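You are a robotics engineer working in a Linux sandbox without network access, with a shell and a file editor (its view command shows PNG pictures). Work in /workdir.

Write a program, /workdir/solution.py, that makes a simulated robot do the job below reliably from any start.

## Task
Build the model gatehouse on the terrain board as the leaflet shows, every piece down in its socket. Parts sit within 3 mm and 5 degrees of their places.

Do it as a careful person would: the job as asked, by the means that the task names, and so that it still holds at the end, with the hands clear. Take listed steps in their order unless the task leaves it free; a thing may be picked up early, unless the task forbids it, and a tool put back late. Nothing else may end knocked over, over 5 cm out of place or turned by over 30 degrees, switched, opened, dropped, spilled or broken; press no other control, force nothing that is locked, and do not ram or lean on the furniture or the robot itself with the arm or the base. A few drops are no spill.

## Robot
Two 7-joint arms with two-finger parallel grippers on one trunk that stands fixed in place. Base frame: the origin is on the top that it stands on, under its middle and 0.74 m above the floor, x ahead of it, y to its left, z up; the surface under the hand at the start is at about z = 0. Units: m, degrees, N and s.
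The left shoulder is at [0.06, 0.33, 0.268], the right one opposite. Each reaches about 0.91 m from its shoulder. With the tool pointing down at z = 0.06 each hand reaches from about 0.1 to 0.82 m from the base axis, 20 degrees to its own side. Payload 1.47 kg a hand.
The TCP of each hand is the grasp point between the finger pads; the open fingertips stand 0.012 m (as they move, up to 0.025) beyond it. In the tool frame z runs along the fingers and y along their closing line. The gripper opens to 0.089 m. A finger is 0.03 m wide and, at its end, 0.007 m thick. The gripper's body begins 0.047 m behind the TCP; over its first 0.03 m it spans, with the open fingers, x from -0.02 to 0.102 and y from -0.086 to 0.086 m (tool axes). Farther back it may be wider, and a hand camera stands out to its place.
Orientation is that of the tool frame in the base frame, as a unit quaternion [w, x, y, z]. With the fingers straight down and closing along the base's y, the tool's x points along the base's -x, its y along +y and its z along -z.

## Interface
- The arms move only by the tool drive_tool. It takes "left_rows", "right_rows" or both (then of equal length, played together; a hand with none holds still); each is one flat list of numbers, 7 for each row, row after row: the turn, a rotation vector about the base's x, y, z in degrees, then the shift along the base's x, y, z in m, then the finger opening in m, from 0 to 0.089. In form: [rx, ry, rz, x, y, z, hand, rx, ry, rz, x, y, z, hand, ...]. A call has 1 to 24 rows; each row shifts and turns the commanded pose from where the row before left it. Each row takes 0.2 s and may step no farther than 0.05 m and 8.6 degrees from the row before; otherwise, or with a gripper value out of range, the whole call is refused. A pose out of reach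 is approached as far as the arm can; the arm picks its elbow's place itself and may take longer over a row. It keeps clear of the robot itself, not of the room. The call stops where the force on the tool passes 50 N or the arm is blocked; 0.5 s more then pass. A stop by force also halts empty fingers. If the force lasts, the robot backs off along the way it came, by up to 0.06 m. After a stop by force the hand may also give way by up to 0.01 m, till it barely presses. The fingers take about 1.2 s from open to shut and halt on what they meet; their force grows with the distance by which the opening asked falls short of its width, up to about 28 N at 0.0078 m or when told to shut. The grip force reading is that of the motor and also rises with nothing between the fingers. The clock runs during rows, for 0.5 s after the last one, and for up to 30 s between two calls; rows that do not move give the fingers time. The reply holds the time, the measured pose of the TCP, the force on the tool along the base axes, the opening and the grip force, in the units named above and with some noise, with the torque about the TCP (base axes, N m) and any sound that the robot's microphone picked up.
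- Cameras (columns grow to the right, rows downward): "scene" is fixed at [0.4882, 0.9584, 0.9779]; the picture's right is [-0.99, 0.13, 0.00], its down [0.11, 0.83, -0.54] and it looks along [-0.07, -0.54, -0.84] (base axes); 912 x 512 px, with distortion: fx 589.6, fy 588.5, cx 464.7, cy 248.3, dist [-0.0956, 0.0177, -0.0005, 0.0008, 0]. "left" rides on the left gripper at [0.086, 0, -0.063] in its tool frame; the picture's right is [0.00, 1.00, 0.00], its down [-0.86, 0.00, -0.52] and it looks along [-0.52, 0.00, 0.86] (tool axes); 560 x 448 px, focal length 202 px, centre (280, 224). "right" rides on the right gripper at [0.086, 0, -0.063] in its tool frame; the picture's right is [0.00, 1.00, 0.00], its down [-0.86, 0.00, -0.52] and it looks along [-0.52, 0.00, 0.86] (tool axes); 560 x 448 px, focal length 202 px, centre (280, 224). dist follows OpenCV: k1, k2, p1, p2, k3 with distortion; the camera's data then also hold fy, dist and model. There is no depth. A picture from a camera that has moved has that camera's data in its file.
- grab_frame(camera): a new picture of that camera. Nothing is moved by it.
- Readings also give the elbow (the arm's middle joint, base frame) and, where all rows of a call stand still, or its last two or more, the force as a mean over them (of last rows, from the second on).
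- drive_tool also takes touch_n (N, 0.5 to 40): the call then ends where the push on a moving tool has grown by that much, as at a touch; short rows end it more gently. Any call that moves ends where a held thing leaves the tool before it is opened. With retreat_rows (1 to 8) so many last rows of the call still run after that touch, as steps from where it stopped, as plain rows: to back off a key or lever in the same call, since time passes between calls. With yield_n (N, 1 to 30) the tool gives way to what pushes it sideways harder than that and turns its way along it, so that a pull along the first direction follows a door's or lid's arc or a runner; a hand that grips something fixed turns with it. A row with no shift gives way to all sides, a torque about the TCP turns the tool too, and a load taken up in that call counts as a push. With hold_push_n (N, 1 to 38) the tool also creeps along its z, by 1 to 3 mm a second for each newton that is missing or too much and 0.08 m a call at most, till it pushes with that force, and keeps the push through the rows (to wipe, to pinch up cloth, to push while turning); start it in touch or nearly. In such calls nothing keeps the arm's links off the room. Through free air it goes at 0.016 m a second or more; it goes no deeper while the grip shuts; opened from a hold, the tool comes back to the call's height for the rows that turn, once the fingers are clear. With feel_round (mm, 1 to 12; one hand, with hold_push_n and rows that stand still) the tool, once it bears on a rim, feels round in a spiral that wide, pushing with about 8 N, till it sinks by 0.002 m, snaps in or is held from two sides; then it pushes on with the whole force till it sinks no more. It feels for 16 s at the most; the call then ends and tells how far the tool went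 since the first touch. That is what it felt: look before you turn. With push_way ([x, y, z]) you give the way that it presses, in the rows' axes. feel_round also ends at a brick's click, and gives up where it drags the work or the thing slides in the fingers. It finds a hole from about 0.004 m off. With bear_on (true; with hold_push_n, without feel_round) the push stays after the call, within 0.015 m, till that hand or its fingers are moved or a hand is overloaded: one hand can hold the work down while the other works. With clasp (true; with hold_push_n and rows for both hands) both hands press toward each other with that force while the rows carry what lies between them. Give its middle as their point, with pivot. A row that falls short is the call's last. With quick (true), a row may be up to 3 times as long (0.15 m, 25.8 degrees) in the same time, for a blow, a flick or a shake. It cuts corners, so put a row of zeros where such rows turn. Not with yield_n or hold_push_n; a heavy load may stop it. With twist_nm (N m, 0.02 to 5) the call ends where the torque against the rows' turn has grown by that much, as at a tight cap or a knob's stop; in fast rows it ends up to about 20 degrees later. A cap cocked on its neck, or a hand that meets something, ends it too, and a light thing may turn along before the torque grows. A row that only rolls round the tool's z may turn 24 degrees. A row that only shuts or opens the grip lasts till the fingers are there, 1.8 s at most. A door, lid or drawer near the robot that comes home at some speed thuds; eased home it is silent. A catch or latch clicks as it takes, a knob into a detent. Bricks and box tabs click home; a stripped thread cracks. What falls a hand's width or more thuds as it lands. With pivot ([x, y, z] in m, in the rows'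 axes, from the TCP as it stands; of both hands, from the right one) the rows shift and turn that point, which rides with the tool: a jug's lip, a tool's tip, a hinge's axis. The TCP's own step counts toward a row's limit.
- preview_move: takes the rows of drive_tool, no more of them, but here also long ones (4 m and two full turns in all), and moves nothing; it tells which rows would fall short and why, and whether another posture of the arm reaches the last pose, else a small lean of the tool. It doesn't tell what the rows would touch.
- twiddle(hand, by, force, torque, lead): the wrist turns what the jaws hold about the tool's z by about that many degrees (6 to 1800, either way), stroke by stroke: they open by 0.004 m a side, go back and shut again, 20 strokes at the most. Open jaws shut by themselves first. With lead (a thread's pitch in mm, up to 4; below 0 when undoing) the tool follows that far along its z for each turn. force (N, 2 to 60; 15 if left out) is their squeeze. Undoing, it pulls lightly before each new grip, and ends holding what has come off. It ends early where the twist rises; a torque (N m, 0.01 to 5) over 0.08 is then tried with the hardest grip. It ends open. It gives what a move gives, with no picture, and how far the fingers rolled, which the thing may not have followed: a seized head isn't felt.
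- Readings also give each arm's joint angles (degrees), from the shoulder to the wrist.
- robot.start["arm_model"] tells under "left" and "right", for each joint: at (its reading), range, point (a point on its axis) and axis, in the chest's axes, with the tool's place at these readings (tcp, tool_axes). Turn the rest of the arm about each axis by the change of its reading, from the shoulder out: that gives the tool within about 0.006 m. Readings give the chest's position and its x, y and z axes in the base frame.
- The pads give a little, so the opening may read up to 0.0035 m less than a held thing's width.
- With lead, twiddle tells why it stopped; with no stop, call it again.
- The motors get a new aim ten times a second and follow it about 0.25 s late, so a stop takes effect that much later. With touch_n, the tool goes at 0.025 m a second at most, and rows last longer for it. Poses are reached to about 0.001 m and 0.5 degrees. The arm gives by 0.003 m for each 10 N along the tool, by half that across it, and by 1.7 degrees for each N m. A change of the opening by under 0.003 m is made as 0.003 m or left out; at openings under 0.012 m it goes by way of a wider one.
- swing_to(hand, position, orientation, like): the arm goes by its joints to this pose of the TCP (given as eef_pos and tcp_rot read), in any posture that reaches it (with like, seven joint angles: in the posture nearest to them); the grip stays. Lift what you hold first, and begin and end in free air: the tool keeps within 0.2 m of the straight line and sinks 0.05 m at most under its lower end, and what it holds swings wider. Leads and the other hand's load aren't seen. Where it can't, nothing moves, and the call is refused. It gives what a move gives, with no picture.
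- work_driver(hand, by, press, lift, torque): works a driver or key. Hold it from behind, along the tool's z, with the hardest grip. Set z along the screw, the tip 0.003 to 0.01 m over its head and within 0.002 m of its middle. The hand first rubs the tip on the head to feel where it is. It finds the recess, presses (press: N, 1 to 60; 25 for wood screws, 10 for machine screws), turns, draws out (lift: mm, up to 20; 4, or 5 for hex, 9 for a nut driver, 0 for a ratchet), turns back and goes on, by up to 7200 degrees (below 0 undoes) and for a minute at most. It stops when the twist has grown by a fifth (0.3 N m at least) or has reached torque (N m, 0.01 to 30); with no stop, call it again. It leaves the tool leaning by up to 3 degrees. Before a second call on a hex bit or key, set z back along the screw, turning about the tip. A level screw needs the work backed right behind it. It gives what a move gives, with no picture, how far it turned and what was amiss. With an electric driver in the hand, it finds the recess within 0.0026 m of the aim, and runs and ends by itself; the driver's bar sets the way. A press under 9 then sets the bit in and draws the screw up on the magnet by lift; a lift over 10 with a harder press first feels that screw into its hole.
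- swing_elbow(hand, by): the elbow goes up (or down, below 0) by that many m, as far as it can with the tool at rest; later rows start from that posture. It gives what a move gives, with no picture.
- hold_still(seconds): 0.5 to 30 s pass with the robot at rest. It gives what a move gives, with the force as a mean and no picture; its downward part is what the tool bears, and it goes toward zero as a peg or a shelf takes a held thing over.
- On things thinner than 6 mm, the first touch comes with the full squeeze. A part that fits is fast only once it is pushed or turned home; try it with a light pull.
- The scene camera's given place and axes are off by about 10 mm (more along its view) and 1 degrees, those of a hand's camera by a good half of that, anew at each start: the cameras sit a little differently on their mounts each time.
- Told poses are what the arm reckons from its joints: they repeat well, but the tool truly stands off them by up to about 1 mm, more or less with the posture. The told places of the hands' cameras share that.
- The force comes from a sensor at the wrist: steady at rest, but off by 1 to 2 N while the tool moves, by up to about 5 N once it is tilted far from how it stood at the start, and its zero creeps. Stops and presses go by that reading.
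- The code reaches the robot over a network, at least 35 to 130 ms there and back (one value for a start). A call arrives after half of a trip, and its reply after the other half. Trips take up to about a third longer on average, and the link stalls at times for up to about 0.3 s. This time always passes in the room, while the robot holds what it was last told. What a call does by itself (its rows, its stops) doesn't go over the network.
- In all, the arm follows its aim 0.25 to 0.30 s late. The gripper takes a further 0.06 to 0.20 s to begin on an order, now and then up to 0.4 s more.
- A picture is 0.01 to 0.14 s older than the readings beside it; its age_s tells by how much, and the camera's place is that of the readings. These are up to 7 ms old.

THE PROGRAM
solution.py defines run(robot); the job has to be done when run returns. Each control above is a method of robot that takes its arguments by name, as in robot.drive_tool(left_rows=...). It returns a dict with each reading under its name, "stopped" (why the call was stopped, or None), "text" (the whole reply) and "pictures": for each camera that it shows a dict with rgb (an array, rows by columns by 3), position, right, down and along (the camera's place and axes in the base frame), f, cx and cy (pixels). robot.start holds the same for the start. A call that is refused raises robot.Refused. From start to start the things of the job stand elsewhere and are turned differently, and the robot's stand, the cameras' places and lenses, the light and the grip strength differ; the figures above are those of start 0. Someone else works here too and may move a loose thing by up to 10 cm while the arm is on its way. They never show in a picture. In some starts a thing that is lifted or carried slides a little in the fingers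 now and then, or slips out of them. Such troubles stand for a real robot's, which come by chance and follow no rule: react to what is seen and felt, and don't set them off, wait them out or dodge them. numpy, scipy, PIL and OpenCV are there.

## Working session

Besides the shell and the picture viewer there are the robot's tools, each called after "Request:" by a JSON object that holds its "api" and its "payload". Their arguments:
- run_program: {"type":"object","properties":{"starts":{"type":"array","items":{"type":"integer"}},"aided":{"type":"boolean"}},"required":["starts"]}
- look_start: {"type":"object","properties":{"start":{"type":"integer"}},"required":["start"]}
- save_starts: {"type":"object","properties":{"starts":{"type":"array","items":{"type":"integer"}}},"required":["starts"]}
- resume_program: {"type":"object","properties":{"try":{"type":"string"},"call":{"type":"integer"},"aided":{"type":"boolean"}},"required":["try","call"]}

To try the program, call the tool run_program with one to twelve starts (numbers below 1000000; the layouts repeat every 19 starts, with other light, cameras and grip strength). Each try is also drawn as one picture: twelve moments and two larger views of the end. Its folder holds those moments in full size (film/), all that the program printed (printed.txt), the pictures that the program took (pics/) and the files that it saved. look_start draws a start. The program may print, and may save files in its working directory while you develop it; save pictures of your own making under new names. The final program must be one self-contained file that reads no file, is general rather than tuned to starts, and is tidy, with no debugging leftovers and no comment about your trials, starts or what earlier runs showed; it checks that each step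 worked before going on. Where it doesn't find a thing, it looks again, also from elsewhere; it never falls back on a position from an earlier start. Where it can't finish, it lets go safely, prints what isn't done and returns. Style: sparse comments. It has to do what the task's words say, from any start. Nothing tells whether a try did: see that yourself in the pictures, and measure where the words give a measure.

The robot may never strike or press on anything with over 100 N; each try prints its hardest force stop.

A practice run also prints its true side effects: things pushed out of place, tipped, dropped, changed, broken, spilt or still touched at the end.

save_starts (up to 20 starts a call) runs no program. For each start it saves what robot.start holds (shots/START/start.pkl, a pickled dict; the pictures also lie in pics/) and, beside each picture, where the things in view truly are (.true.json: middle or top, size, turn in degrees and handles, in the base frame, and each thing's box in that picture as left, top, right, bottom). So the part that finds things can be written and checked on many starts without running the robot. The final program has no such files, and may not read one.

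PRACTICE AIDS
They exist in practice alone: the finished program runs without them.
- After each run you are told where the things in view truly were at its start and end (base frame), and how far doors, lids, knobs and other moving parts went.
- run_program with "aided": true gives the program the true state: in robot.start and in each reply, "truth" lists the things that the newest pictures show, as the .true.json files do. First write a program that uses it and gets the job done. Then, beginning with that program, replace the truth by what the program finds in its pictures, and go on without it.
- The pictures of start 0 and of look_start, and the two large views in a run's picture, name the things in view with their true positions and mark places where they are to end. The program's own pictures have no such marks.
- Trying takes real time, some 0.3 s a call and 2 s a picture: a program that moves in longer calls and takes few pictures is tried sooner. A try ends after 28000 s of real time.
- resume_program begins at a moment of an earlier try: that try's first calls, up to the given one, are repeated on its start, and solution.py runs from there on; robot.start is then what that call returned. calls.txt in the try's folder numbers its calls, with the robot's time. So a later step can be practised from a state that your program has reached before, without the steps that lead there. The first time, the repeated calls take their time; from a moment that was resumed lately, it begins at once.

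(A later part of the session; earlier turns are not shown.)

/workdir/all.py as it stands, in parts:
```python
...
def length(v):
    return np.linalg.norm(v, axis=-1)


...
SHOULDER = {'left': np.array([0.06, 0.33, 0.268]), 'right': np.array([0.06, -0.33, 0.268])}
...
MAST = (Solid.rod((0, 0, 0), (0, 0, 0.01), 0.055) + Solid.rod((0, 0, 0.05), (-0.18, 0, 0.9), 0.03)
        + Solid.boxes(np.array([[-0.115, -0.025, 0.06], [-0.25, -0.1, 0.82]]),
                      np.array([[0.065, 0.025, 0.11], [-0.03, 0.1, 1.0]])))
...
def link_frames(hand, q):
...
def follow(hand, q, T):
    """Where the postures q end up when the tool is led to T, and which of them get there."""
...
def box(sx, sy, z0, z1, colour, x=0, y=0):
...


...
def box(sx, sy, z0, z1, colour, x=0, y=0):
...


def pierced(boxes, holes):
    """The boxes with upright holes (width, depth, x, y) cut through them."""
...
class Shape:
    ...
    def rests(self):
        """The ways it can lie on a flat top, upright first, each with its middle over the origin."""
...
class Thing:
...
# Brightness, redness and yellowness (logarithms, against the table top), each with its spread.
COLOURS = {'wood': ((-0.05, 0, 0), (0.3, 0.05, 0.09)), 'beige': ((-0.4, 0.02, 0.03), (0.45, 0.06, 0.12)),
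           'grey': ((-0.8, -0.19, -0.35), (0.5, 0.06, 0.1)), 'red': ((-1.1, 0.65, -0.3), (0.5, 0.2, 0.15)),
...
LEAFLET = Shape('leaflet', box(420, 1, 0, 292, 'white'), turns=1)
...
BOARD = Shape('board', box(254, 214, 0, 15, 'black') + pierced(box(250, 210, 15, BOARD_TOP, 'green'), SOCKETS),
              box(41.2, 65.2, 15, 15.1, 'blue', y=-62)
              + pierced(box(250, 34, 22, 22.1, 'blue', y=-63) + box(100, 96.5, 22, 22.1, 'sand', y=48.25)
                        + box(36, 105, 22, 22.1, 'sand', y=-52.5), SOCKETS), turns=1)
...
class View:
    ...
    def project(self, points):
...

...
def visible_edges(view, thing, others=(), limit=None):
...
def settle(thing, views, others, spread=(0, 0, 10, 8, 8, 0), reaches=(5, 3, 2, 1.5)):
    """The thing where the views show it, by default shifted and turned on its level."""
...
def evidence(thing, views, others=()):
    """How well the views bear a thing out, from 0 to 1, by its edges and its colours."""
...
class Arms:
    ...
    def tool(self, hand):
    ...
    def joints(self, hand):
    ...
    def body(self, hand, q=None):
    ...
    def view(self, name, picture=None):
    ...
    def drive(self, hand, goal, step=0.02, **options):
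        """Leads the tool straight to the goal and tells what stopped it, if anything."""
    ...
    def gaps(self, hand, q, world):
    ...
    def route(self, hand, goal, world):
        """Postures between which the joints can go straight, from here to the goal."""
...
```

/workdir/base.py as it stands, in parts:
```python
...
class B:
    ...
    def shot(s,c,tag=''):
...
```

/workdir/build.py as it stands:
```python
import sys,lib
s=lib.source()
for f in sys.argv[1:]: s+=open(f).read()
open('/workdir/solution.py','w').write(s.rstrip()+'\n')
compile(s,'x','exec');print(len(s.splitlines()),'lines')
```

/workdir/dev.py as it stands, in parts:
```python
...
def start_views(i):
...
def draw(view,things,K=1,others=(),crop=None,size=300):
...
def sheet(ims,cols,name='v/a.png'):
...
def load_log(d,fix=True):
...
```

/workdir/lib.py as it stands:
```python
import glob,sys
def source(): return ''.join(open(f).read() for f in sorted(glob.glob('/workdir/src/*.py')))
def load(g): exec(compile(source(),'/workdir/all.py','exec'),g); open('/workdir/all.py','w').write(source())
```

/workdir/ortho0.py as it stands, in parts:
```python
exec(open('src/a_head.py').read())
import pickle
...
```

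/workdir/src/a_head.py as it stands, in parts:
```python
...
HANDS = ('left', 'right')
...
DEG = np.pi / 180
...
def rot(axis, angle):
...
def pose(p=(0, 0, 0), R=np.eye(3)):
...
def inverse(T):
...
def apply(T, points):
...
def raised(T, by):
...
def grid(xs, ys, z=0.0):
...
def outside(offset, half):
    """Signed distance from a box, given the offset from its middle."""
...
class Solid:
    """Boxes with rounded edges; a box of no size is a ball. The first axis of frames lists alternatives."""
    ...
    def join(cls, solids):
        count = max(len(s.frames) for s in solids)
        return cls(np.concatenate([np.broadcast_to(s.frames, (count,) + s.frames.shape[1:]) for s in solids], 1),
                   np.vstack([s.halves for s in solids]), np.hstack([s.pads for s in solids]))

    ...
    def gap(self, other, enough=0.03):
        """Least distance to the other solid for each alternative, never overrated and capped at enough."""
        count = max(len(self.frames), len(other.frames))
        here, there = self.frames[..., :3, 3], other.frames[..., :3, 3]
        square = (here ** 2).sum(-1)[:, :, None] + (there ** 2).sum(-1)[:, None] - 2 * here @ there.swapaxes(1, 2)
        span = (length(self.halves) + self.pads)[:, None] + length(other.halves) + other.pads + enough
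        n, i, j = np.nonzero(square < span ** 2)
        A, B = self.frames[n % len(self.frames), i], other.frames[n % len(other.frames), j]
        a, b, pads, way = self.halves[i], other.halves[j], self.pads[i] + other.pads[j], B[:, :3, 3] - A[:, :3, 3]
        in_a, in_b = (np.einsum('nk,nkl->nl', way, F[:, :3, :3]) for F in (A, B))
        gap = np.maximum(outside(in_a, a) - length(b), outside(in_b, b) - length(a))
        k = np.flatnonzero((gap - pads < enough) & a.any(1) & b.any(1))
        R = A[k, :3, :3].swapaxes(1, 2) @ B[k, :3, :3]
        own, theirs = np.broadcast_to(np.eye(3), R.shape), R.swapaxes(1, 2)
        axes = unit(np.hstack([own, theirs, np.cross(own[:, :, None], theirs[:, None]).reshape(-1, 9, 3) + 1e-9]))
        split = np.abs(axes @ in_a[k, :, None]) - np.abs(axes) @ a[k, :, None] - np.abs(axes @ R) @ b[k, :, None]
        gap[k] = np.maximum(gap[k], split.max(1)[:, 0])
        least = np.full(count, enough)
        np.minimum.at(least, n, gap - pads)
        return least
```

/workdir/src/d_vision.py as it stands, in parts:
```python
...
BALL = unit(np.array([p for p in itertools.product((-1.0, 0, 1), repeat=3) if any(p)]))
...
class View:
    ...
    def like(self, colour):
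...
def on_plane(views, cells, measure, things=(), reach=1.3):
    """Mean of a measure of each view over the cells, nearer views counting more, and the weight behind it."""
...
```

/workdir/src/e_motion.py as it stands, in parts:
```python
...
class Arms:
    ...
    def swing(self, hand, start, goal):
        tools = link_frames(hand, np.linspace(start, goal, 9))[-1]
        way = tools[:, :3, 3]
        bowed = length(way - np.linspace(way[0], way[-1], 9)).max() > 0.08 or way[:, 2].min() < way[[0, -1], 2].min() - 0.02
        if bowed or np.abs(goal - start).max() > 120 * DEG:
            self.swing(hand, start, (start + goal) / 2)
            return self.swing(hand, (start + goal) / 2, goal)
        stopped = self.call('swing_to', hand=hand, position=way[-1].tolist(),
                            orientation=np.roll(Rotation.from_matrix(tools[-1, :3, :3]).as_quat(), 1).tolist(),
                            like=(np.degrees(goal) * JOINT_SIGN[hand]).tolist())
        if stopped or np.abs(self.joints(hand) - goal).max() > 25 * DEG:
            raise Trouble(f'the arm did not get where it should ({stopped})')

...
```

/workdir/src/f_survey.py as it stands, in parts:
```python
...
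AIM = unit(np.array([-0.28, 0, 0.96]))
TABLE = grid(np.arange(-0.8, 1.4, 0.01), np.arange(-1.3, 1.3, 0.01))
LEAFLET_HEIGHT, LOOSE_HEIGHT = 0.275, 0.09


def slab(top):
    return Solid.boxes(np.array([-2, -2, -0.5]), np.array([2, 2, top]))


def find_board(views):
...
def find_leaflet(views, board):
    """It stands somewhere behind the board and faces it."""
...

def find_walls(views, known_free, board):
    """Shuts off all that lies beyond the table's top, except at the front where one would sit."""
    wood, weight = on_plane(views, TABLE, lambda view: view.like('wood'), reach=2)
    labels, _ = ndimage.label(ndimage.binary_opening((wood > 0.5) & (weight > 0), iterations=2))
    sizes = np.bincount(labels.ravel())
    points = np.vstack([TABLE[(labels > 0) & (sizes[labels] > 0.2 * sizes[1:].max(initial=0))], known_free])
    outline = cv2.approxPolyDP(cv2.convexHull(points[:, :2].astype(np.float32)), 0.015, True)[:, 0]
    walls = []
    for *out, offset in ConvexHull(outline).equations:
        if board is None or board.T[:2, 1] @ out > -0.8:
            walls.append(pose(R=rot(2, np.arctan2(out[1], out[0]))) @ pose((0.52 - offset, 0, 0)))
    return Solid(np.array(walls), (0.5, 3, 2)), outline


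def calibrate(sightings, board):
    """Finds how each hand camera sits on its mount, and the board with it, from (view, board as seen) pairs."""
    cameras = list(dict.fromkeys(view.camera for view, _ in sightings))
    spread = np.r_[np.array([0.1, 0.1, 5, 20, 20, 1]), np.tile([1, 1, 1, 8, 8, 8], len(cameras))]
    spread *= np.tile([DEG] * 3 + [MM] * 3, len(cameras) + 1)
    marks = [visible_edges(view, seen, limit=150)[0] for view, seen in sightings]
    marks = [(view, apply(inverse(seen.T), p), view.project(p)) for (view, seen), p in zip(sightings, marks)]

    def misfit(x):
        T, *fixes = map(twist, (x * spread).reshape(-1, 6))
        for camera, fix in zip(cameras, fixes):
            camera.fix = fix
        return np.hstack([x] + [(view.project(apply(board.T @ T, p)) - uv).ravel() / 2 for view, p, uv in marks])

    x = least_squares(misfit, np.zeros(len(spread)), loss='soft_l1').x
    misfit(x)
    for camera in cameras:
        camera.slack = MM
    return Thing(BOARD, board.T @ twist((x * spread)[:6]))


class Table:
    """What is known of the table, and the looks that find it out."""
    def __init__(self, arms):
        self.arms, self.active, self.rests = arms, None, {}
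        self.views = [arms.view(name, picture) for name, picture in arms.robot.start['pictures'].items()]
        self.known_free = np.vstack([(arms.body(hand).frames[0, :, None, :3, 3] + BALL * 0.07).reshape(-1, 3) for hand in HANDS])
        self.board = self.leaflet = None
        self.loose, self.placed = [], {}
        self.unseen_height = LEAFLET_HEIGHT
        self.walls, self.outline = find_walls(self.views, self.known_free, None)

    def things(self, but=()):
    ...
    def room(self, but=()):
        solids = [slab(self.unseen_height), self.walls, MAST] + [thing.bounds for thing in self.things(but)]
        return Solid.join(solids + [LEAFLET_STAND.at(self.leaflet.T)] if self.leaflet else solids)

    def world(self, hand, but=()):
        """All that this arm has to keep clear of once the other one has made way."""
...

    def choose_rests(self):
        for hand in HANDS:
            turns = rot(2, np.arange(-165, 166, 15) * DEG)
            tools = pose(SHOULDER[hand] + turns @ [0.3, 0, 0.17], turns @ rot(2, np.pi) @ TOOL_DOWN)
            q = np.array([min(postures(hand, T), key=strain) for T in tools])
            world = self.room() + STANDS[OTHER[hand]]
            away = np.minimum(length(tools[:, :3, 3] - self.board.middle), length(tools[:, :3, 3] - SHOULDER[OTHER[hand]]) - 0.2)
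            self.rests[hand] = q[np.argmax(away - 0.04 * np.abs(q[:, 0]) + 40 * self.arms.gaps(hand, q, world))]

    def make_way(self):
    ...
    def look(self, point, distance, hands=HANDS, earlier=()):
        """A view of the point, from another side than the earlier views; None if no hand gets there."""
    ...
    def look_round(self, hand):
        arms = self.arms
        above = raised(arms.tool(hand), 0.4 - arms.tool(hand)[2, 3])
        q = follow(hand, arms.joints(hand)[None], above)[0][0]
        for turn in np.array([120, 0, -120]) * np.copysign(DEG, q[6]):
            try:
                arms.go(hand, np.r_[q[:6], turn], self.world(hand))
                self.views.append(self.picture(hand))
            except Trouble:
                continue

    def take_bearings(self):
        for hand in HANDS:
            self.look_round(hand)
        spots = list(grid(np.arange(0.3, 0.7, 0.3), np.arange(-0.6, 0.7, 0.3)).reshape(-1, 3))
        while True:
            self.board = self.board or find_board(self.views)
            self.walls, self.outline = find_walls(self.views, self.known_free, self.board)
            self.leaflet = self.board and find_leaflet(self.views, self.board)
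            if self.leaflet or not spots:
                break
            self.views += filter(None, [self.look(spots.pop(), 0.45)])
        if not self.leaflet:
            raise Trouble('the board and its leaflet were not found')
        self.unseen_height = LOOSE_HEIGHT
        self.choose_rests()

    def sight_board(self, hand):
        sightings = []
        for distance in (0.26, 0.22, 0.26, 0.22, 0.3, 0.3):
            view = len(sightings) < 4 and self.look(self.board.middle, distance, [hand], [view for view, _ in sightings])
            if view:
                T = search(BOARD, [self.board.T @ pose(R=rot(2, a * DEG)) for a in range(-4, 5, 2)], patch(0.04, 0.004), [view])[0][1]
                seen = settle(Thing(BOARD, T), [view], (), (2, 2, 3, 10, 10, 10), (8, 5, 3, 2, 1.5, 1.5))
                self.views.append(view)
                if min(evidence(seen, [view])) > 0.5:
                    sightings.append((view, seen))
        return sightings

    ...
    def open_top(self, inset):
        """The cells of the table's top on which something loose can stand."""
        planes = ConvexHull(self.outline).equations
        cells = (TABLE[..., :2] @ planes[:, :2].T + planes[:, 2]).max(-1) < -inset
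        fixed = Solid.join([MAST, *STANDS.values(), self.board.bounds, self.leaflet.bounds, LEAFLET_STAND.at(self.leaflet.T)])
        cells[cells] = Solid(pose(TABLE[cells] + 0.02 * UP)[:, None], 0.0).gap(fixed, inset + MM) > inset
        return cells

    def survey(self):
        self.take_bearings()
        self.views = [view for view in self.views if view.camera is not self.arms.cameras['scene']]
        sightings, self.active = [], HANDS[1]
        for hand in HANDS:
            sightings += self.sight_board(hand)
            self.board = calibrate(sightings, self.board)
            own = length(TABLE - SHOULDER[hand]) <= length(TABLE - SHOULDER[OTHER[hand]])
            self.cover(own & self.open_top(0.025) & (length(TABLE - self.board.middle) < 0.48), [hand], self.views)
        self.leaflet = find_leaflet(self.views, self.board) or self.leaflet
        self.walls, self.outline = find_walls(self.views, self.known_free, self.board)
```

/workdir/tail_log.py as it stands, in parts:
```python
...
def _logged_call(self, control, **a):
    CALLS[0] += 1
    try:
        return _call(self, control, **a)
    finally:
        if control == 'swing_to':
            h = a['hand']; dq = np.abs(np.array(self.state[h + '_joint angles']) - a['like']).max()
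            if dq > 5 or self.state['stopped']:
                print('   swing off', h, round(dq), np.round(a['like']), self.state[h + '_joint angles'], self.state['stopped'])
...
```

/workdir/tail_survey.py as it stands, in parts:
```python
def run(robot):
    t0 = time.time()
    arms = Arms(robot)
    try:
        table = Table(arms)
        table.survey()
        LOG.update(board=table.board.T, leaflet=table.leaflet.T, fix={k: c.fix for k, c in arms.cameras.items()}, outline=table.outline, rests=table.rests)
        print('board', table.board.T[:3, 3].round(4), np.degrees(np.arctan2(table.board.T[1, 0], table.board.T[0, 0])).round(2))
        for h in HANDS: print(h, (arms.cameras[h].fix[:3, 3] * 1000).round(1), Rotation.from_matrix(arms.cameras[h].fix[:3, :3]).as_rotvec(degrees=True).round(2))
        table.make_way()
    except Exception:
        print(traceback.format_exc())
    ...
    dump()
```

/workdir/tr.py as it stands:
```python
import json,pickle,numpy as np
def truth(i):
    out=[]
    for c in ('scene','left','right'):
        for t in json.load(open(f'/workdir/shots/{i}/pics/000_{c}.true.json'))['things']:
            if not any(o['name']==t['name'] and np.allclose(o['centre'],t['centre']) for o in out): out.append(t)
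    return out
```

```bash
cd /workdir; python3 - <<'EOF'
import re
def sub(p,a,b,n=1):
    s=open(p).read(); assert a in s,(p,a); open(p,'w').write(s.replace(a,b))
sub('src/a_head.py',"""        count = max(len(s.frames) for s in solids)
""","""        count, = np.broadcast_shapes(*(len(s.frames) for s in solids))
""")
sub('src/a_head.py',"""        count = max(len(self.frames), len(other.frames))
""","""        count, = np.broadcast_shapes(len(self.frames), len(other.frames))
""")
s=open('src/f_survey.py').read()
a=s.index('def find_walls');b=s.index('def calibrate')
s=s[:a]+'''def find_top(views, things):
    """The table's top: the rectangle that holds the most wood, as a pose and its half sides."""
    wood, weight = on_plane(views, TABLE, lambda view: view.like('wood'), things, reach=1.5)
    worth = np.where(weight > 0, np.where(wood > 0.7, 1, -0.6), -0.05)
    steps = np.arange(-1.5, 1.5, CELL)
    middle, best = TABLE[worth > 0].mean(0), (-np.inf,)
    for T in pose(middle, rot(2, np.arange(90) * DEG)):
        cells = (apply(T, grid(steps, steps)) - TABLE[0, 0]) / CELL
        turned = ndimage.map_coordinates(worth, (cells[..., 0], cells[..., 1]), order=0, cval=-1)
        spans = [(len(steps) // 2 - 30, len(steps) // 2 + 30)] * 2
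        for axis in (0, 1) * 2:
            run = np.r_[0, np.moveaxis(turned, axis, 0)[:, slice(*spans[1 - axis])].sum(1).cumsum()]
            end = np.argmax(run - np.minimum.accumulate(run))
            spans[axis] = np.argmin(run[:end + 1]), end
        if run[end] - run[spans[1][0]] > best[0]:
            ends = steps[0] + (np.array(spans) - 0.5) * CELL
            best = run[end] - run[spans[1][0]], T @ pose((*ends.mean(1), 0)), np.ptp(ends, axis=1) / 2
    return best[1:]


'''+s[b:]
s=s.replace('''TABLE = grid(np.arange(-0.8, 1.4, 0.01), np.arange(-1.3, 1.3, 0.01))
LEAFLET_HEIGHT, LOOSE_HEIGHT = 0.275, 0.09


def slab(top):
    return Solid.boxes(np.array([-2, -2, -0.5]), np.array([2, 2, top]))
''','''CELL = 0.01
TABLE = grid(np.arange(-0.8, 1.4, CELL), np.arange(-1.3, 1.3, CELL))
LEAFLET_HEIGHT, LOOSE_HEIGHT = 0.275, 0.09


def layer(height):
    """The table and all up to that height over it, with room left for the shoulders."""
    boxes = box(4, 4, -0.5, min(height, 0.15), None)
    if height > 0.15:
        boxes += pierced(box(4, 4, 0, height, None), [(0.34, 0.34, *SHOULDER[hand][:2]) for hand in HANDS])
    return Solid.boxes(*(np.array([b[k:k + 3] for b in boxes]) for k in (0, 3)))
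''')
s=s.replace('''        self.known_free = np.vstack([(arms.body(hand).frames[0, :, None, :3, 3] + BALL * 0.07).reshape(-1, 3) for hand in HANDS])
        self.board = self.leaflet = None
        self.loose, self.placed = [], {}
        self.unseen_height = LEAFLET_HEIGHT
        self.walls, self.outline = find_walls(self.views, self.known_free, None)
''','''        self.board = self.leaflet = self.top = self.half_sides = None
        self.loose, self.placed, self.walls = [], {}, []
        self.unseen_height = 0
''')
s=s.replace('''        solids = [slab(self.unseen_height), self.walls, MAST] + [thing.bounds for thing in self.things(but)]
''','''        solids = [layer(self.unseen_height), MAST, *self.walls] + [thing.bounds for thing in self.things(but)]
''')
s=s.replace('''    def choose_rests(self):''','''    def find_walls(self, doubt):
        """Shuts off all that lies beyond the top, except at the front where one would sit."""
        self.top, self.half_sides = find_top(self.views, [self.leaflet] if self.leaflet else [])
        sides = [self.top @ pose(R=rot(2, k * np.pi / 2)) @ pose((self.half_sides[k % 2] - doubt + 0.5, 0, 0)) for k in range(4)]
        self.walls = [Solid(T[None], (0.5, 3, 2)) for T in sides if not self.board or T[:3, 0] @ self.board.T[:3, 1] > -0.7]

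    def choose_rests(self):''')
s=s.replace('''        above = raised(arms.tool(hand), 0.4 - arms.tool(hand)[2, 3])
        q = follow(hand, arms.joints(hand)[None], above)[0][0]
        for turn in np.array([120, 0, -120]) * np.copysign(DEG, q[6]):
''','''        arms.drive(hand, raised(arms.tool(hand), max(0.37 - arms.tool(hand)[2, 3], 0.01)), 0.03)
        q = arms.joints(hand)
        for turn in np.array([120, 0, -120]) * np.copysign(DEG, q[6]):
''')
s=s.replace('''            self.look_round(hand)
        spots =''','''            self.look_round(hand)
        self.unseen_height = LEAFLET_HEIGHT
        self.views = [view for view in self.views if view.camera is not self.arms.cameras['scene']]
        spots =''')
s=s.replace('''            self.walls, self.outline = find_walls(self.views, self.known_free, self.board)
            self.leaflet = self.board and find_leaflet(self.views, self.board)
''','''            self.leaflet = self.board and find_leaflet(self.views, self.board)
            self.find_walls(0.015)
''')
s=s.replace('''        planes = ConvexHull(self.outline).equations
        cells = (TABLE[..., :2] @ planes[:, :2].T + planes[:, 2]).max(-1) < -inset
''','''        cells = outside(apply(inverse(self.top), TABLE)[..., :2], self.half_sides) < -inset
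''')
s=s.replace('''        self.views = [view for view in self.views if view.camera is not self.arms.cameras['scene']]
        sightings''','''        sightings''')
s=s.replace('''            self.board = calibrate(sightings, self.board)
''','''            self.board = calibrate(sightings, self.board)
            self.find_walls(0.005)
''')
s=s.replace('''        self.walls, self.outline = find_walls(self.views, self.known_free, self.board)
''','''        self.find_walls(0.005)
''')
s=s.replace("""[arms.view(name, picture) for name, picture in arms.robot.start['pictures'].items()]""","""[arms.view(hand, arms.robot.start['pictures'].get(hand)) for hand in HANDS]""")
s=s.replace("""        self.views = [view for view in self.views if view.camera is not self.arms.cameras['scene']]
""","")
open('src/f_survey.py','w').write(s)
sub('src/d_vision.py',"'wood': ((-0.05, 0, 0), (0.3, 0.05, 0.09))","x") if 0 else 0
sub('tail_survey.py',"outline=table.outline","top=table.top,half=table.half_sides")
sub('tail_survey.py',"        table.make_way()","        c=apply(inverse(table.board.T)@table.top,np.array([[a,b,0] for a in(-1,1) for b in(-1,1)])*np.r_[table.half_sides,0]);print('top',np.sort(c[:,0]).round(3),np.sort(c[:,1]).round(3))\n        table.make_way()")
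EOF
cat > t6.py <<'EOF'
from dev import *
for i in range(19):
    V=start_views(i);b=find_board(V)
    if not b: continue
    l=find_leaflet(V,b);t=time.time()
    top,half=find_top(V[1:],[l]);c=apply(inverse(b.T)@top,np.array([[a,b,0] for a in(-1,1) for b in(-1,1)])*np.r_[half,0]);print(i,'top',np.sort(c[:,0]).round(3),np.sort(c[:,1]).round(3),round(time.time()-t,2))
EOF
python3 t6.py; python3 build.py tail_log.py tail_survey.py
```

```text
0 top [-0.751 -0.751  0.729  0.729] [-0.391 -0.39   0.519  0.52 ] 0.25
1 top [-0.732 -0.728  0.378  0.382] [-0.382 -0.377  0.508  0.513] 0.23
2 top [-0.766 -0.762  0.744  0.748] [-0.399 -0.392  0.521  0.528] 0.23
3 top [-0.784 -0.764  0.396  0.416] [-0.379 -0.352  0.511  0.538] 0.24
4 top [-0.743 -0.735  0.747  0.755] [-0.155 -0.136  0.495  0.514] 0.24
5 top [-0.754 -0.752  0.746  0.748] [-0.393 -0.39   0.497  0.5  ] 0.24
6 top [-0.748 -0.745  0.732  0.735] [-0.144 -0.137  0.506  0.513] 0.24
7 top [-0.565 -0.564  0.755  0.756] [-0.385 -0.383  0.505  0.507] 0.25
9 top [-0.749 -0.749  0.731  0.731] [-0.39 -0.39  0.52  0.52] 0.26
10 top [-0.772 -0.752  0.058  0.078] [-0.404 -0.385  0.506  0.524] 0.28
11 top [-0.363 -0.338  0.716  0.741] [-0.386 -0.355  0.504  0.535] 0.31
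12 top [-0.738 -0.736  0.742  0.744] [-0.159 -0.154  0.511  0.516] 0.28
13 top [-0.739 -0.734  0.721  0.726] [-0.138 -0.128  0.492  0.502] 0.29
14 top [-0.753 -0.75   0.757  0.76 ] [-0.384 -0.379  0.516  0.521] 0.25
15 top [-0.758 -0.751  0.712  0.719] [-0.133 -0.118  0.497  0.512] 0.26
16 top [-0.742 -0.733  0.438  0.447] [-0.405 -0.393  0.515  0.527] 0.24
17 top [-0.75  -0.739  0.74   0.751] [-0.164 -0.141  0.516  0.539] 0.24
18 top [-0.742 -0.74   0.748  0.75 ] [-0.102 -0.098  0.518  0.522] 0.23
1140 lines
```

Request:
{"api": "run_program", "payload": {"starts": [8,11,7], "aided": true}}

```text
start 8: the program ran to its end; ended at 186 s after 123 calls; force stops 0; side effects: none; picture: runs/007_start8/film.png
truly, at the start (base frame, m): grey tower storey middle [0.339, 0.254, 0.029], turned -39.0 degrees; grey tower storey middle [0.503, -0.036, 0.029], turned 146.0 degrees; beige tower storey middle [0.277, 0.537, 0.024], turned -118.0 degrees; beige tower storey middle [0.385, -0.268, 0.024], turned 1.0 degrees; beige tower storey middle [0.484, 0.074, 0.024], turned 24.0 degrees; battlement middle [0.499, 0.226, 0.015], turned 77.0 degrees; yellow banner middle [0.295, 0.396, 0.039], turned -55.0 degrees; red roof middle [0.357, -0.39, 0.029], turned -167.0 degrees; gate arch middle [0.112, 0.081, 0.035], turned -90.0 degrees; portcullis middle [0.156, 0.243, 0.044], turned -101.0 degrees; curtain wall middle [0.456, 0.401, 0.027], turned -116.0 degrees; curtain wall middle [0.51, -0.305, 0.027], turned 177.0 degrees; wooden bridge middle [0.143, -0.217, 0.009], turned 79.0 degrees; treasure chest middle [0.498, -0.161, 0.014], turned -58.0 degrees; gatehouse leaflet middle [0.669, 0.062, 0.133], turned -90.0 degrees; terrain board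 middle [0.315, 0.05, 0.011], turned -90.0 degrees
truly, at the end (base frame, m): grey tower storey middle [0.339, 0.254, 0.029], turned -39.0 degrees; grey tower storey middle [0.503, -0.036, 0.029], turned 146.0 degrees; beige tower storey middle [0.277, 0.537, 0.024], turned -118.0 degrees; beige tower storey middle [0.385, -0.268, 0.024], turned 1.0 degrees; beige tower storey middle [0.484, 0.074, 0.024], turned 24.0 degrees; battlement middle [0.499, 0.226, 0.015], turned 77.0 degrees; yellow banner middle [0.295, 0.396, 0.039], turned -55.0 degrees; red roof middle [0.357, -0.39, 0.029], turned -167.0 degrees; gate arch middle [0.112, 0.081, 0.035], turned -90.0 degrees; portcullis middle [0.156, 0.243, 0.044], turned -101.0 degrees; curtain wall middle [0.456, 0.401, 0.027], turned -116.0 degrees; curtain wall middle [0.51, -0.305, 0.027], turned 177.0 degrees; wooden bridge middle [0.143, -0.217, 0.009], turned 79.0 degrees; treasure chest middle [0.498, -0.161, 0.014], turned -58.0 degrees
   swing off right 7 [ 24.   5.  13.  88.  -1.  87. 120.] [30.6, 4.6, 6.1, 88.3, -0.4, 87.1, 119.7] None
   swing off left 19 [ 47.  -1.  -6. 129.  11.  64.  36.] [28.0, -1.3, 13.7, 128.9, 11.2, 64.1, 35.6] None
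board [ 0.3154  0.0502 -0.0007] -90.42
left [3.2 2.  8.5] [-0.11 -0.81  0.06]
right [ 6.2 -1.4 -4.4] [-1.62 -0.11  0.16]
top [-0.755 -0.746  0.755  0.764] [-0.39  -0.375  0.5    0.515]
views 31 calls [94] time 185.7 real 132 cpu 13

start 11: the program ran to its end; ended at 184 s after 119 calls; force stops 0; side effects: none; picture: runs/007_start11/film.png
truly, at the start (base frame, m): grey tower storey middle [0.385, 0.135, 0.029], turned 162.0 degrees; grey tower storey middle [0.696, 0.178, 0.029], turned 137.0 degrees; beige tower storey middle [0.176, -0.004, 0.024], turned -44.0 degrees; beige tower storey middle [0.826, 0.17, 0.024], turned -80.0 degrees; beige tower storey middle [0.801, -0.082, 0.024], turned 149.0 degrees; battlement middle [0.269, -0.131, 0.015], turned 95.0 degrees; yellow banner middle [0.103, -0.03, 0.039], turned -93.0 degrees; red roof middle [0.518, 0.16, 0.029], turned 47.0 degrees; gate arch middle [0.024, -0.205, 0.035], turned 177.0 degrees; portcullis middle [0.165, -0.083, 0.044], turned 3.0 degrees; curtain wall middle [0.143, -0.179, 0.027], turned 81.0 degrees; curtain wall middle [0.862, -0.033, 0.027], turned 178.0 degrees; wooden bridge middle [0.626, -0.244, 0.009], turned 30.0 degrees; treasure chest middle [0.698, 0.014, 0.014], turned -59.0 degrees; terrain board middle [0.5, -0.035, 0.011], turned 0.0 degrees; gatehouse leaflet middle [0.579, 0.335, 0.133], turned -2.0 degrees
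truly, at the end (base frame, m): grey tower storey middle [0.385, 0.135, 0.029], turned 162.0 degrees; grey tower storey middle [0.696, 0.178, 0.029], turned 137.0 degrees; beige tower storey middle [0.176, -0.004, 0.024], turned -44.0 degrees; beige tower storey middle [0.826, 0.17, 0.024], turned -80.0 degrees; beige tower storey middle [0.801, -0.082, 0.024], turned 149.0 degrees; battlement middle [0.269, -0.131, 0.015], turned 95.0 degrees; yellow banner middle [0.103, -0.03, 0.039], turned -93.0 degrees; red roof middle [0.518, 0.16, 0.029], turned 47.0 degrees; gate arch middle [0.024, -0.205, 0.035], turned 177.0 degrees; portcullis middle [0.165, -0.083, 0.044], turned 3.0 degrees; curtain wall middle [0.143, -0.179, 0.027], turned 81.0 degrees; curtain wall middle [0.862, -0.033, 0.027], turned 178.0 degrees; wooden bridge middle [0.626, -0.244, 0.009], turned 30.0 degrees; treasure chest middle [0.698, 0.014, 0.014], turned -59.0 degrees; gatehouse leaflet middle [0.579, 0.335, 0.133], turned -2.0 degrees
   swing off left 6 [ 70.   1. -28. 122.   3.  80. -87.] [75.6, 0.7, -34.3, 122.2, 3.8, 80.4, -86.7] None
   swing off left 7 [ 29.  -3.  17. 121.  -3.  76.  44.] [36.3, -3.4, 10.0, 121.3, -2.9, 75.8, 44.2] None
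board [ 0.4997 -0.0346 -0.0007] -0.09
left [ -8.8   8.1 -17. ] [ 0.69  1.72 -2.42]
right [-2.7  0.9 -6.3] [-0.46 -0.51  0.51]
top [-0.759 -0.758  0.751  0.752] [-0.389 -0.387  0.521  0.523]
views 31 calls [90] time 184.4 real 134 cpu 12

start 7: the program ran to its end; ended at 142 s after 88 calls; force stops 0; side effects: none; picture: runs/007_start7/film.png
truly, at the start (base frame, m): grey tower storey middle [0.165, -0.245, 0.029], turned 37.0 degrees; grey tower storey middle [0.537, -0.186, 0.029], turned 147.0 degrees; beige tower storey middle [0.468, -0.093, 0.024], turned -58.0 degrees; beige tower storey middle [0.611, -0.66, 0.024], turned -90.0 degrees; beige tower storey middle [0.58, -0.506, 0.024], turned 22.0 degrees; battlement middle [0.153, 0.044, 0.015], turned -74.0 degrees; yellow banner middle [0.223, -0.213, 0.039], turned -112.0 degrees; red roof middle [0.638, -0.267, 0.029], turned 50.0 degrees; gate arch middle [0.02, -0.183, 0.035], turned -160.0 degrees; portcullis middle [0.143, -0.129, 0.044], turned -44.0 degrees; curtain wall middle [0.275, -0.125, 0.027], turned -132.0 degrees; curtain wall middle [0.294, -0.554, 0.027], turned 45.0 degrees; wooden bridge middle [0.806, -0.549, 0.009], turned -9.0 degrees; treasure chest middle [0.585, -0.399, 0.014], turned -120.0 degrees; gatehouse leaflet middle [0.622, -0.008, 0.133], turned -45.0 degrees; terrain board middle [0.4, -0.307, 0.011], turned -45.0 degrees
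truly, at the end (base frame, m): grey tower storey middle [0.165, -0.245, 0.029], turned 37.0 degrees; grey tower storey middle [0.537, -0.186, 0.029], turned 147.0 degrees; beige tower storey middle [0.468, -0.093, 0.024], turned -58.0 degrees; beige tower storey middle [0.611, -0.66, 0.024], turned -90.0 degrees; beige tower storey middle [0.58, -0.506, 0.024], turned 22.0 degrees; battlement middle [0.153, 0.044, 0.015], turned -74.0 degrees; yellow banner middle [0.223, -0.213, 0.039], turned -112.0 degrees; red roof middle [0.638, -0.267, 0.029], turned 50.0 degrees; gate arch middle [0.02, -0.183, 0.035], turned -160.0 degrees; portcullis middle [0.143, -0.129, 0.044], turned -44.0 degrees; curtain wall middle [0.275, -0.125, 0.027], turned -132.0 degrees; curtain wall middle [0.294, -0.554, 0.027], turned 45.0 degrees; wooden bridge middle [0.806, -0.549, 0.009], turned -9.0 degrees; treasure chest middle [0.585, -0.399, 0.014], turned -120.0 degrees; gatehouse leaflet middle [0.622, -0.008, 0.133], turned -45.0 degrees; slotted block middle [0.144, -0.129, 0.012], turned -44.0 degrees
   swing off right 7 [-49.  -3.   1. 114.   1.  81.  -3.] [-42.7, -2.9, -5.5, 113.9, 0.4, 81.0, -3.0] None
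   swing off right 6 [ -52.    6.   24.  122.   19.   58. -107.] [-46.1, 5.8, 17.5, 121.7, 19.6, 58.5, -108.2] None
   swing off right 7 [-84.   4.  -4. 108.   4.  77. -13.] [-90.9, 3.6, 3.1, 108.2, 3.6, 76.5, -12.6] None
board [ 0.3998 -0.308  -0.0007] -45.13
left [0. 0. 0.] [0. 0. 0.]
right [-4.3  2.7 -1. ] [0.4  0.05 0.25]
top [-0.75  -0.748  0.75   0.752] [-0.392 -0.388  0.508  0.512]
   swing off right 15 [-62.   0.   6. 103.   6.  63. -16.] [-46.8, 0.4, -8.8, 102.9, 6.4, 63.3, -16.8] None
views 22 calls [68] time 142.4 real 108 cpu 18
```

```bash
cd /workdir; cat > t7.py <<'EOF'
from dev import *
import sys
out=[]
for d in sys.argv[1:]:
    L,arms,V=load_log(d);board=Thing(BOARD,L['board'])
    for k,v in enumerate(V):
        dist=length(v.T[:3,3]-board.middle);uv=v.project(board.middle)
        if length(uv-[280,170])<45 and dist<.33:
            s=settle(board,[v],(),(2,2,3,10,10,10),(8,5,3,2,1.5,1.5));D=s.T@inverse(board.T)
            print(d[-7:],k,v.name,np.round(evidence(board,[v]),2),np.round(evidence(s,[v]),2),((s.middle-board.middle)*1000).round(1),Rotation.from_matrix(D[:3,:3]).as_rotvec(degrees=True).round(2),v.shot['state'][v.name+'_joint angles'])
            if v.name=='left': out.append(draw(v,[board],.7))
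sheet(out[:8],4)
EOF
python3 t7.py runs/007_start11 runs/007_start8 runs/007_start7
```

```text
start11 8 left [0.36 0.8 ] [0.9  0.83] [0.7 2.1 9.1] [-1.49  0.17  2.08] [41.2, 1.6, 0.6, 126.8, -5.1, 36.8, 15.4]
start11 9 left [0.4  0.65] [0.93 0.75] [-4.4  1.4  8.7] [1.08 0.18 2.56] [44.8, 12.7, -7.3, 117.2, 12.5, 37.0, 148.8]
start11 10 left [0.41 0.87] [0.9  0.93] [-0.1 -4.7  8.2] [-0.32  0.81  2.58] [47.5, 26.5, 1.4, 87.0, -15.6, 71.9, -65.5]
start11 11 left [0.37 0.8 ] [0.92 0.87] [1.4 4.3 8.3] [ 0.29 -0.68  2.52] [33.5, 29.6, -0.1, 87.5, 14.1, 70.2, 57.8]
start11 22 right [0.89 0.81] [0.91 0.81] [ 0.2 -0.1  0.2] [0.18 0.52 0.11] [19.6, -7.1, 15.2, 136.4, 1.2, 35.6, 4.0]
start11 23 right [0.69 0.77] [0.89 0.77] [ 0.2 -0.8  0.2] [ 0.   -0.29  0.04] [32.7, 6.2, 5.0, 125.1, -16.1, 37.7, -130.6]
start11 24 right [0.74 0.94] [0.93 0.93] [ 0.1 -0.7  0. ] [0.57 0.18 0.02] [30.4, 14.1, -6.7, 105.5, 18.7, 63.7, 74.9]
start11 25 right [0.83 0.8 ] [0.87 0.8 ] [ 0.3 -0.3  0.1] [-0.18  0.19 -0.03] [36.1, 24.0, 4.7, 95.5, -14.1, 71.2, -43.4]
_start8 8 left [0.42 0.78] [0.87 0.81] [ 1.5  1.4 -3.7] [-0.19 -0.28 -0.15] [17.2, -5.7, 15.4, 129.4, 16.6, 64.1, -125.9]
_start8 9 left [0.4  0.78] [0.64 0.82] [-1.8 -0.1 -0.6] [-0.08  0.9   0.04] [28.0, -1.4, 13.7, 128.9, 11.2, 64.1, 35.5]
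_start8 10 left [0.48 0.7 ] [0.84 0.74] [-0.8 -3.8 -2. ] [ 0.07  0.24 -0.29] [40.2, -26.7, -1.0, 151.2, 15.2, 46.9, 119.6]
_start8 11 left [0.44 0.83] [0.88 0.85] [-0.6  3.3 -2.6] [ 0.22 -0.38 -0.28] [46.0, -14.5, 0.0, 144.0, 0.0, 50.7, -43.9]
_start8 20 right [0.36 0.84] [0.85 0.84] [ 0.5 -1.7 -8. ] [-0.17 -1.61  0.28] [29.6, 15.4, 17.7, 104.1, 6.6, 71.8, -135.5]
_start8 21 right [0.46 0.76] [0.85 0.79] [-4.4 -3.  -6.8] [-1.27  1.01  0.17] [59.7, 16.3, -3.3, 105.8, 0.1, 73.0, -3.7]
_start8 22 right [0.42 0.78] [0.86 0.79] [-4.2  4.4 -6. ] [1.16 1.49 0.06] [55.4, 3.2, -10.3, 119.1, 17.1, 62.7, 66.5]
_start8 23 right [0.47 0.88] [0.87 0.88] [ 0.8  4.1 -6.6] [ 1.68 -0.18  0.1 ] [56.4, -6.4, -4.2, 139.7, 14.9, 35.8, 130.8]
_start7 8 right [0.92 0.86] [0.92 0.86] [-0.  -0.  -0.2] [ 0.07 -0.01 -0.01] [-22.4, -19.5, 7.2, 143.2, 19.4, 61.7, -115.7]
_start7 9 right [0.94 0.92] [0.95 0.92] [-0.1 -0.1 -0.2] [-0.04 -0.1  -0.02] [-13.0, -11.9, 7.4, 140.3, 15.8, 61.4, 45.4]
_start7 10 right [0.86 0.93] [0.87 0.94] [ 0.1  0.1 -0.1] [0.   0.04 0.03] [-1.2, -41.0, -2.3, 161.3, 9.2, 47.7, 141.3]
_start7 11 right [0.91 0.81] [0.91 0.81] [0.  0.1 0.3] [ 0.05 -0.09 -0.  ] [4.4, -6.3, 4.0, 133.8, -5.6, 66.5, -18.9]
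```

```bash
cd /workdir; cat >> dev.py <<'EOF'
def table_from(d):
    L,arms,V=load_log(d);arms.robot.start=dict(L['shots'][0]['state'],pictures={s['name']:s['picture'] for s in L['shots'][:2]})
    t=Table(arms);t.views=V;t.board=Thing(BOARD,L['board']);t.leaflet=Thing(LEAFLET,L['leaflet']);t.rests=L['rests'];t.unseen_height=LOOSE_HEIGHT;t.find_walls(.005)
    return L,arms,t
EOF
cat > edit.py <<'EOF'
def sub(p,a,b):
    p='/workdir/'+p;s=open(p).read(); assert s.count(a)==1,(p,a,s.count(a)); open(p,'w').write(s.replace(a,b))
def between(p,a,b,new):
    p='/workdir/'+p;s=open(p).read(); i=s.index(a); j=s.index(b,i+1) if b else len(s); open(p,'w').write(s[:i]+new+s[j:])
EOF
python3 - <<'EOF'
from edit import *
sub('src/f_survey.py','''and the board with it, from (view, board as seen) pairs."""
    cameras = list(dict.fromkeys(view.camera for view, _ in sightings))''','''and the board with it.

    A sighting is a view, some points of the board and the pixels at which they show."""
    cameras = list(dict.fromkeys(view.camera for view, *_ in sightings))''')
between('src/f_survey.py','    marks = [visible_edges','\n    def misfit','')
sub('src/f_survey.py','for view, p, uv in marks])','for view, p, uv in sightings])')
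sub('src/f_survey.py','[view for view, _ in sightings])','[view for view, *_ in sightings])')
sub('src/f_survey.py','''                    sightings.append((view, seen))''','''                    points = visible_edges(view, seen, limit=150)[0]
                    sightings.append((view, apply(inverse(seen.T), points), view.project(points)))''')
EOF
cat > t8.py <<'EOF'
from dev import *
L,arms,t=table_from('runs/007_start7')
for k,s in enumerate(L['shots']): print(k,s['name'],s['state']['left_joint angles'],s['state']['left_eef_pos']) if k in (0,4,8,21) else 0
arms.state=L['shots'][8]['state']
print({h:np.degrees(q).round() for h,q in t.rests.items()})
for hand in HANDS:
  q=np.array([arms.joints(hand),t.rests[hand]])
  print(hand,arms.gaps(hand,q,t.world(hand)),[arms.gaps(hand,q,w).round(3) for w in t.walls])
arms.state=L['shots'][7]['state'];t.active='right'
import traceback
def go(hand,q):
    print('go',hand,np.degrees(q).round())
    try:
        if t.active!=hand: print(len(arms.route(t.active,t.rests[t.active],t.world(t.active))))
        print(len(arms.route(hand,q,t.world(hand))))
    except Trouble as e: print(e)
    raise Trouble
t.go=go
t.look(t.board.middle,.26,['left'])
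EOF
python3 t8.py
```

```text
0 left [38.1, 3.0, 10.1, 104.3, -0.5, 72.8, -131.2] [0.39, -0.0364, 0.2838]
4 left [41.1, 3.6, 7.1, 89.7, -0.3, 86.7, 119.9] [0.3905, -0.0361, 0.3686]
8 right [41.1, 3.6, 7.1, 89.7, -0.3, 86.7, 119.9] [0.3905, -0.0361, 0.3686]
21 right [41.0, 3.5, 7.2, 89.8, -0.3, 86.6, 119.9] [0.3901, -0.036, 0.3682]
{'left': array([-135.,  -30.,    0.,  110.,    0.,  100.,    0.]), 'right': array([-120.,  -30.,    0.,  110.,    0.,  100.,    0.])}
left [-0.00058699 -0.07358699] [array([0.026, 0.026]), array([-0.001, -0.074]), array([0.026, 0.026])]
right [0.026 0.026] [array([0.026, 0.026]), array([0.026, 0.026]), array([0.026, 0.026])]
```

```bash
cd /workdir; python3 - <<'EOF'
from edit import *
between('src/f_survey.py','        sides = [self.top @','\n    def choose_rests','''        self.walls = []
        for k in range(4):
            side = self.top @ pose(R=rot(2, k * np.pi / 2))
            shoulders = apply(inverse(side), np.array(list(SHOULDER.values())))[:, 0].max() + 0.148
            if not self.board or side[:3, 0] @ self.board.T[:3, 1] > -0.7:
                beyond = pose((max(self.half_sides[k % 2] - doubt, shoulders) + 0.5, 0, 0))
                self.walls.append(Solid((side @ beyond)[None], (0.5, 3, 2)))
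''')
sub('tail_log.py',"dq = np.abs(np.array(self.state[h + '_joint angles']) - a['like']).max()","dq = np.array(self.state[h + '_joint angles']) - a['like']; dq = np.abs(np.r_[dq[0] + dq[2], dq[1], dq[3:], dq[0] * np.sin(np.radians(a['like'][1]))]).max()")
sub('src/e_motion.py',"""        if stopped or np.abs(self.joints(hand) - goal).max() > 25 * DEG:""","""        off = max(length(a[:3, 3] - b[:3, 3]) for a, b in zip(link_frames(hand, goal), link_frames(hand, self.joints(hand))))
        if stopped or off > 0.04:""")
EOF
python3 t8.py; python3 build.py tail_log.py tail_survey.py
```

```text
0 left [38.1, 3.0, 10.1, 104.3, -0.5, 72.8, -131.2] [0.39, -0.0364, 0.2838]
4 left [41.1, 3.6, 7.1, 89.7, -0.3, 86.7, 119.9] [0.3905, -0.0361, 0.3686]
8 right [41.1, 3.6, 7.1, 89.7, -0.3, 86.7, 119.9] [0.3905, -0.0361, 0.3686]
21 right [41.0, 3.5, 7.2, 89.8, -0.3, 86.6, 119.9] [0.3901, -0.036, 0.3682]
{'left': array([-135.,  -30.,    0.,  110.,    0.,  100.,    0.]), 'right': array([-120.,  -30.,    0.,  110.,    0.,  100.,    0.])}
left [0.026      0.01198705] [array([0.026, 0.026]), array([0.026, 0.018]), array([0.026, 0.026])]
right [0.026 0.026] [array([0.026, 0.026]), array([0.026, 0.026]), array([0.026, 0.026])]
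go left [-64.  29.   2.  90.  -0.  47.  -2.]
1
1
go left [-74.  29.  14.  90.  -9.  47.   3.]
1
1
go left [-70.  46.  -1.  59.  16.  71. -76.]
1
1
go left [-33.  36. -33.  84.  14.  52.  25.]
1
1
1147 lines
```

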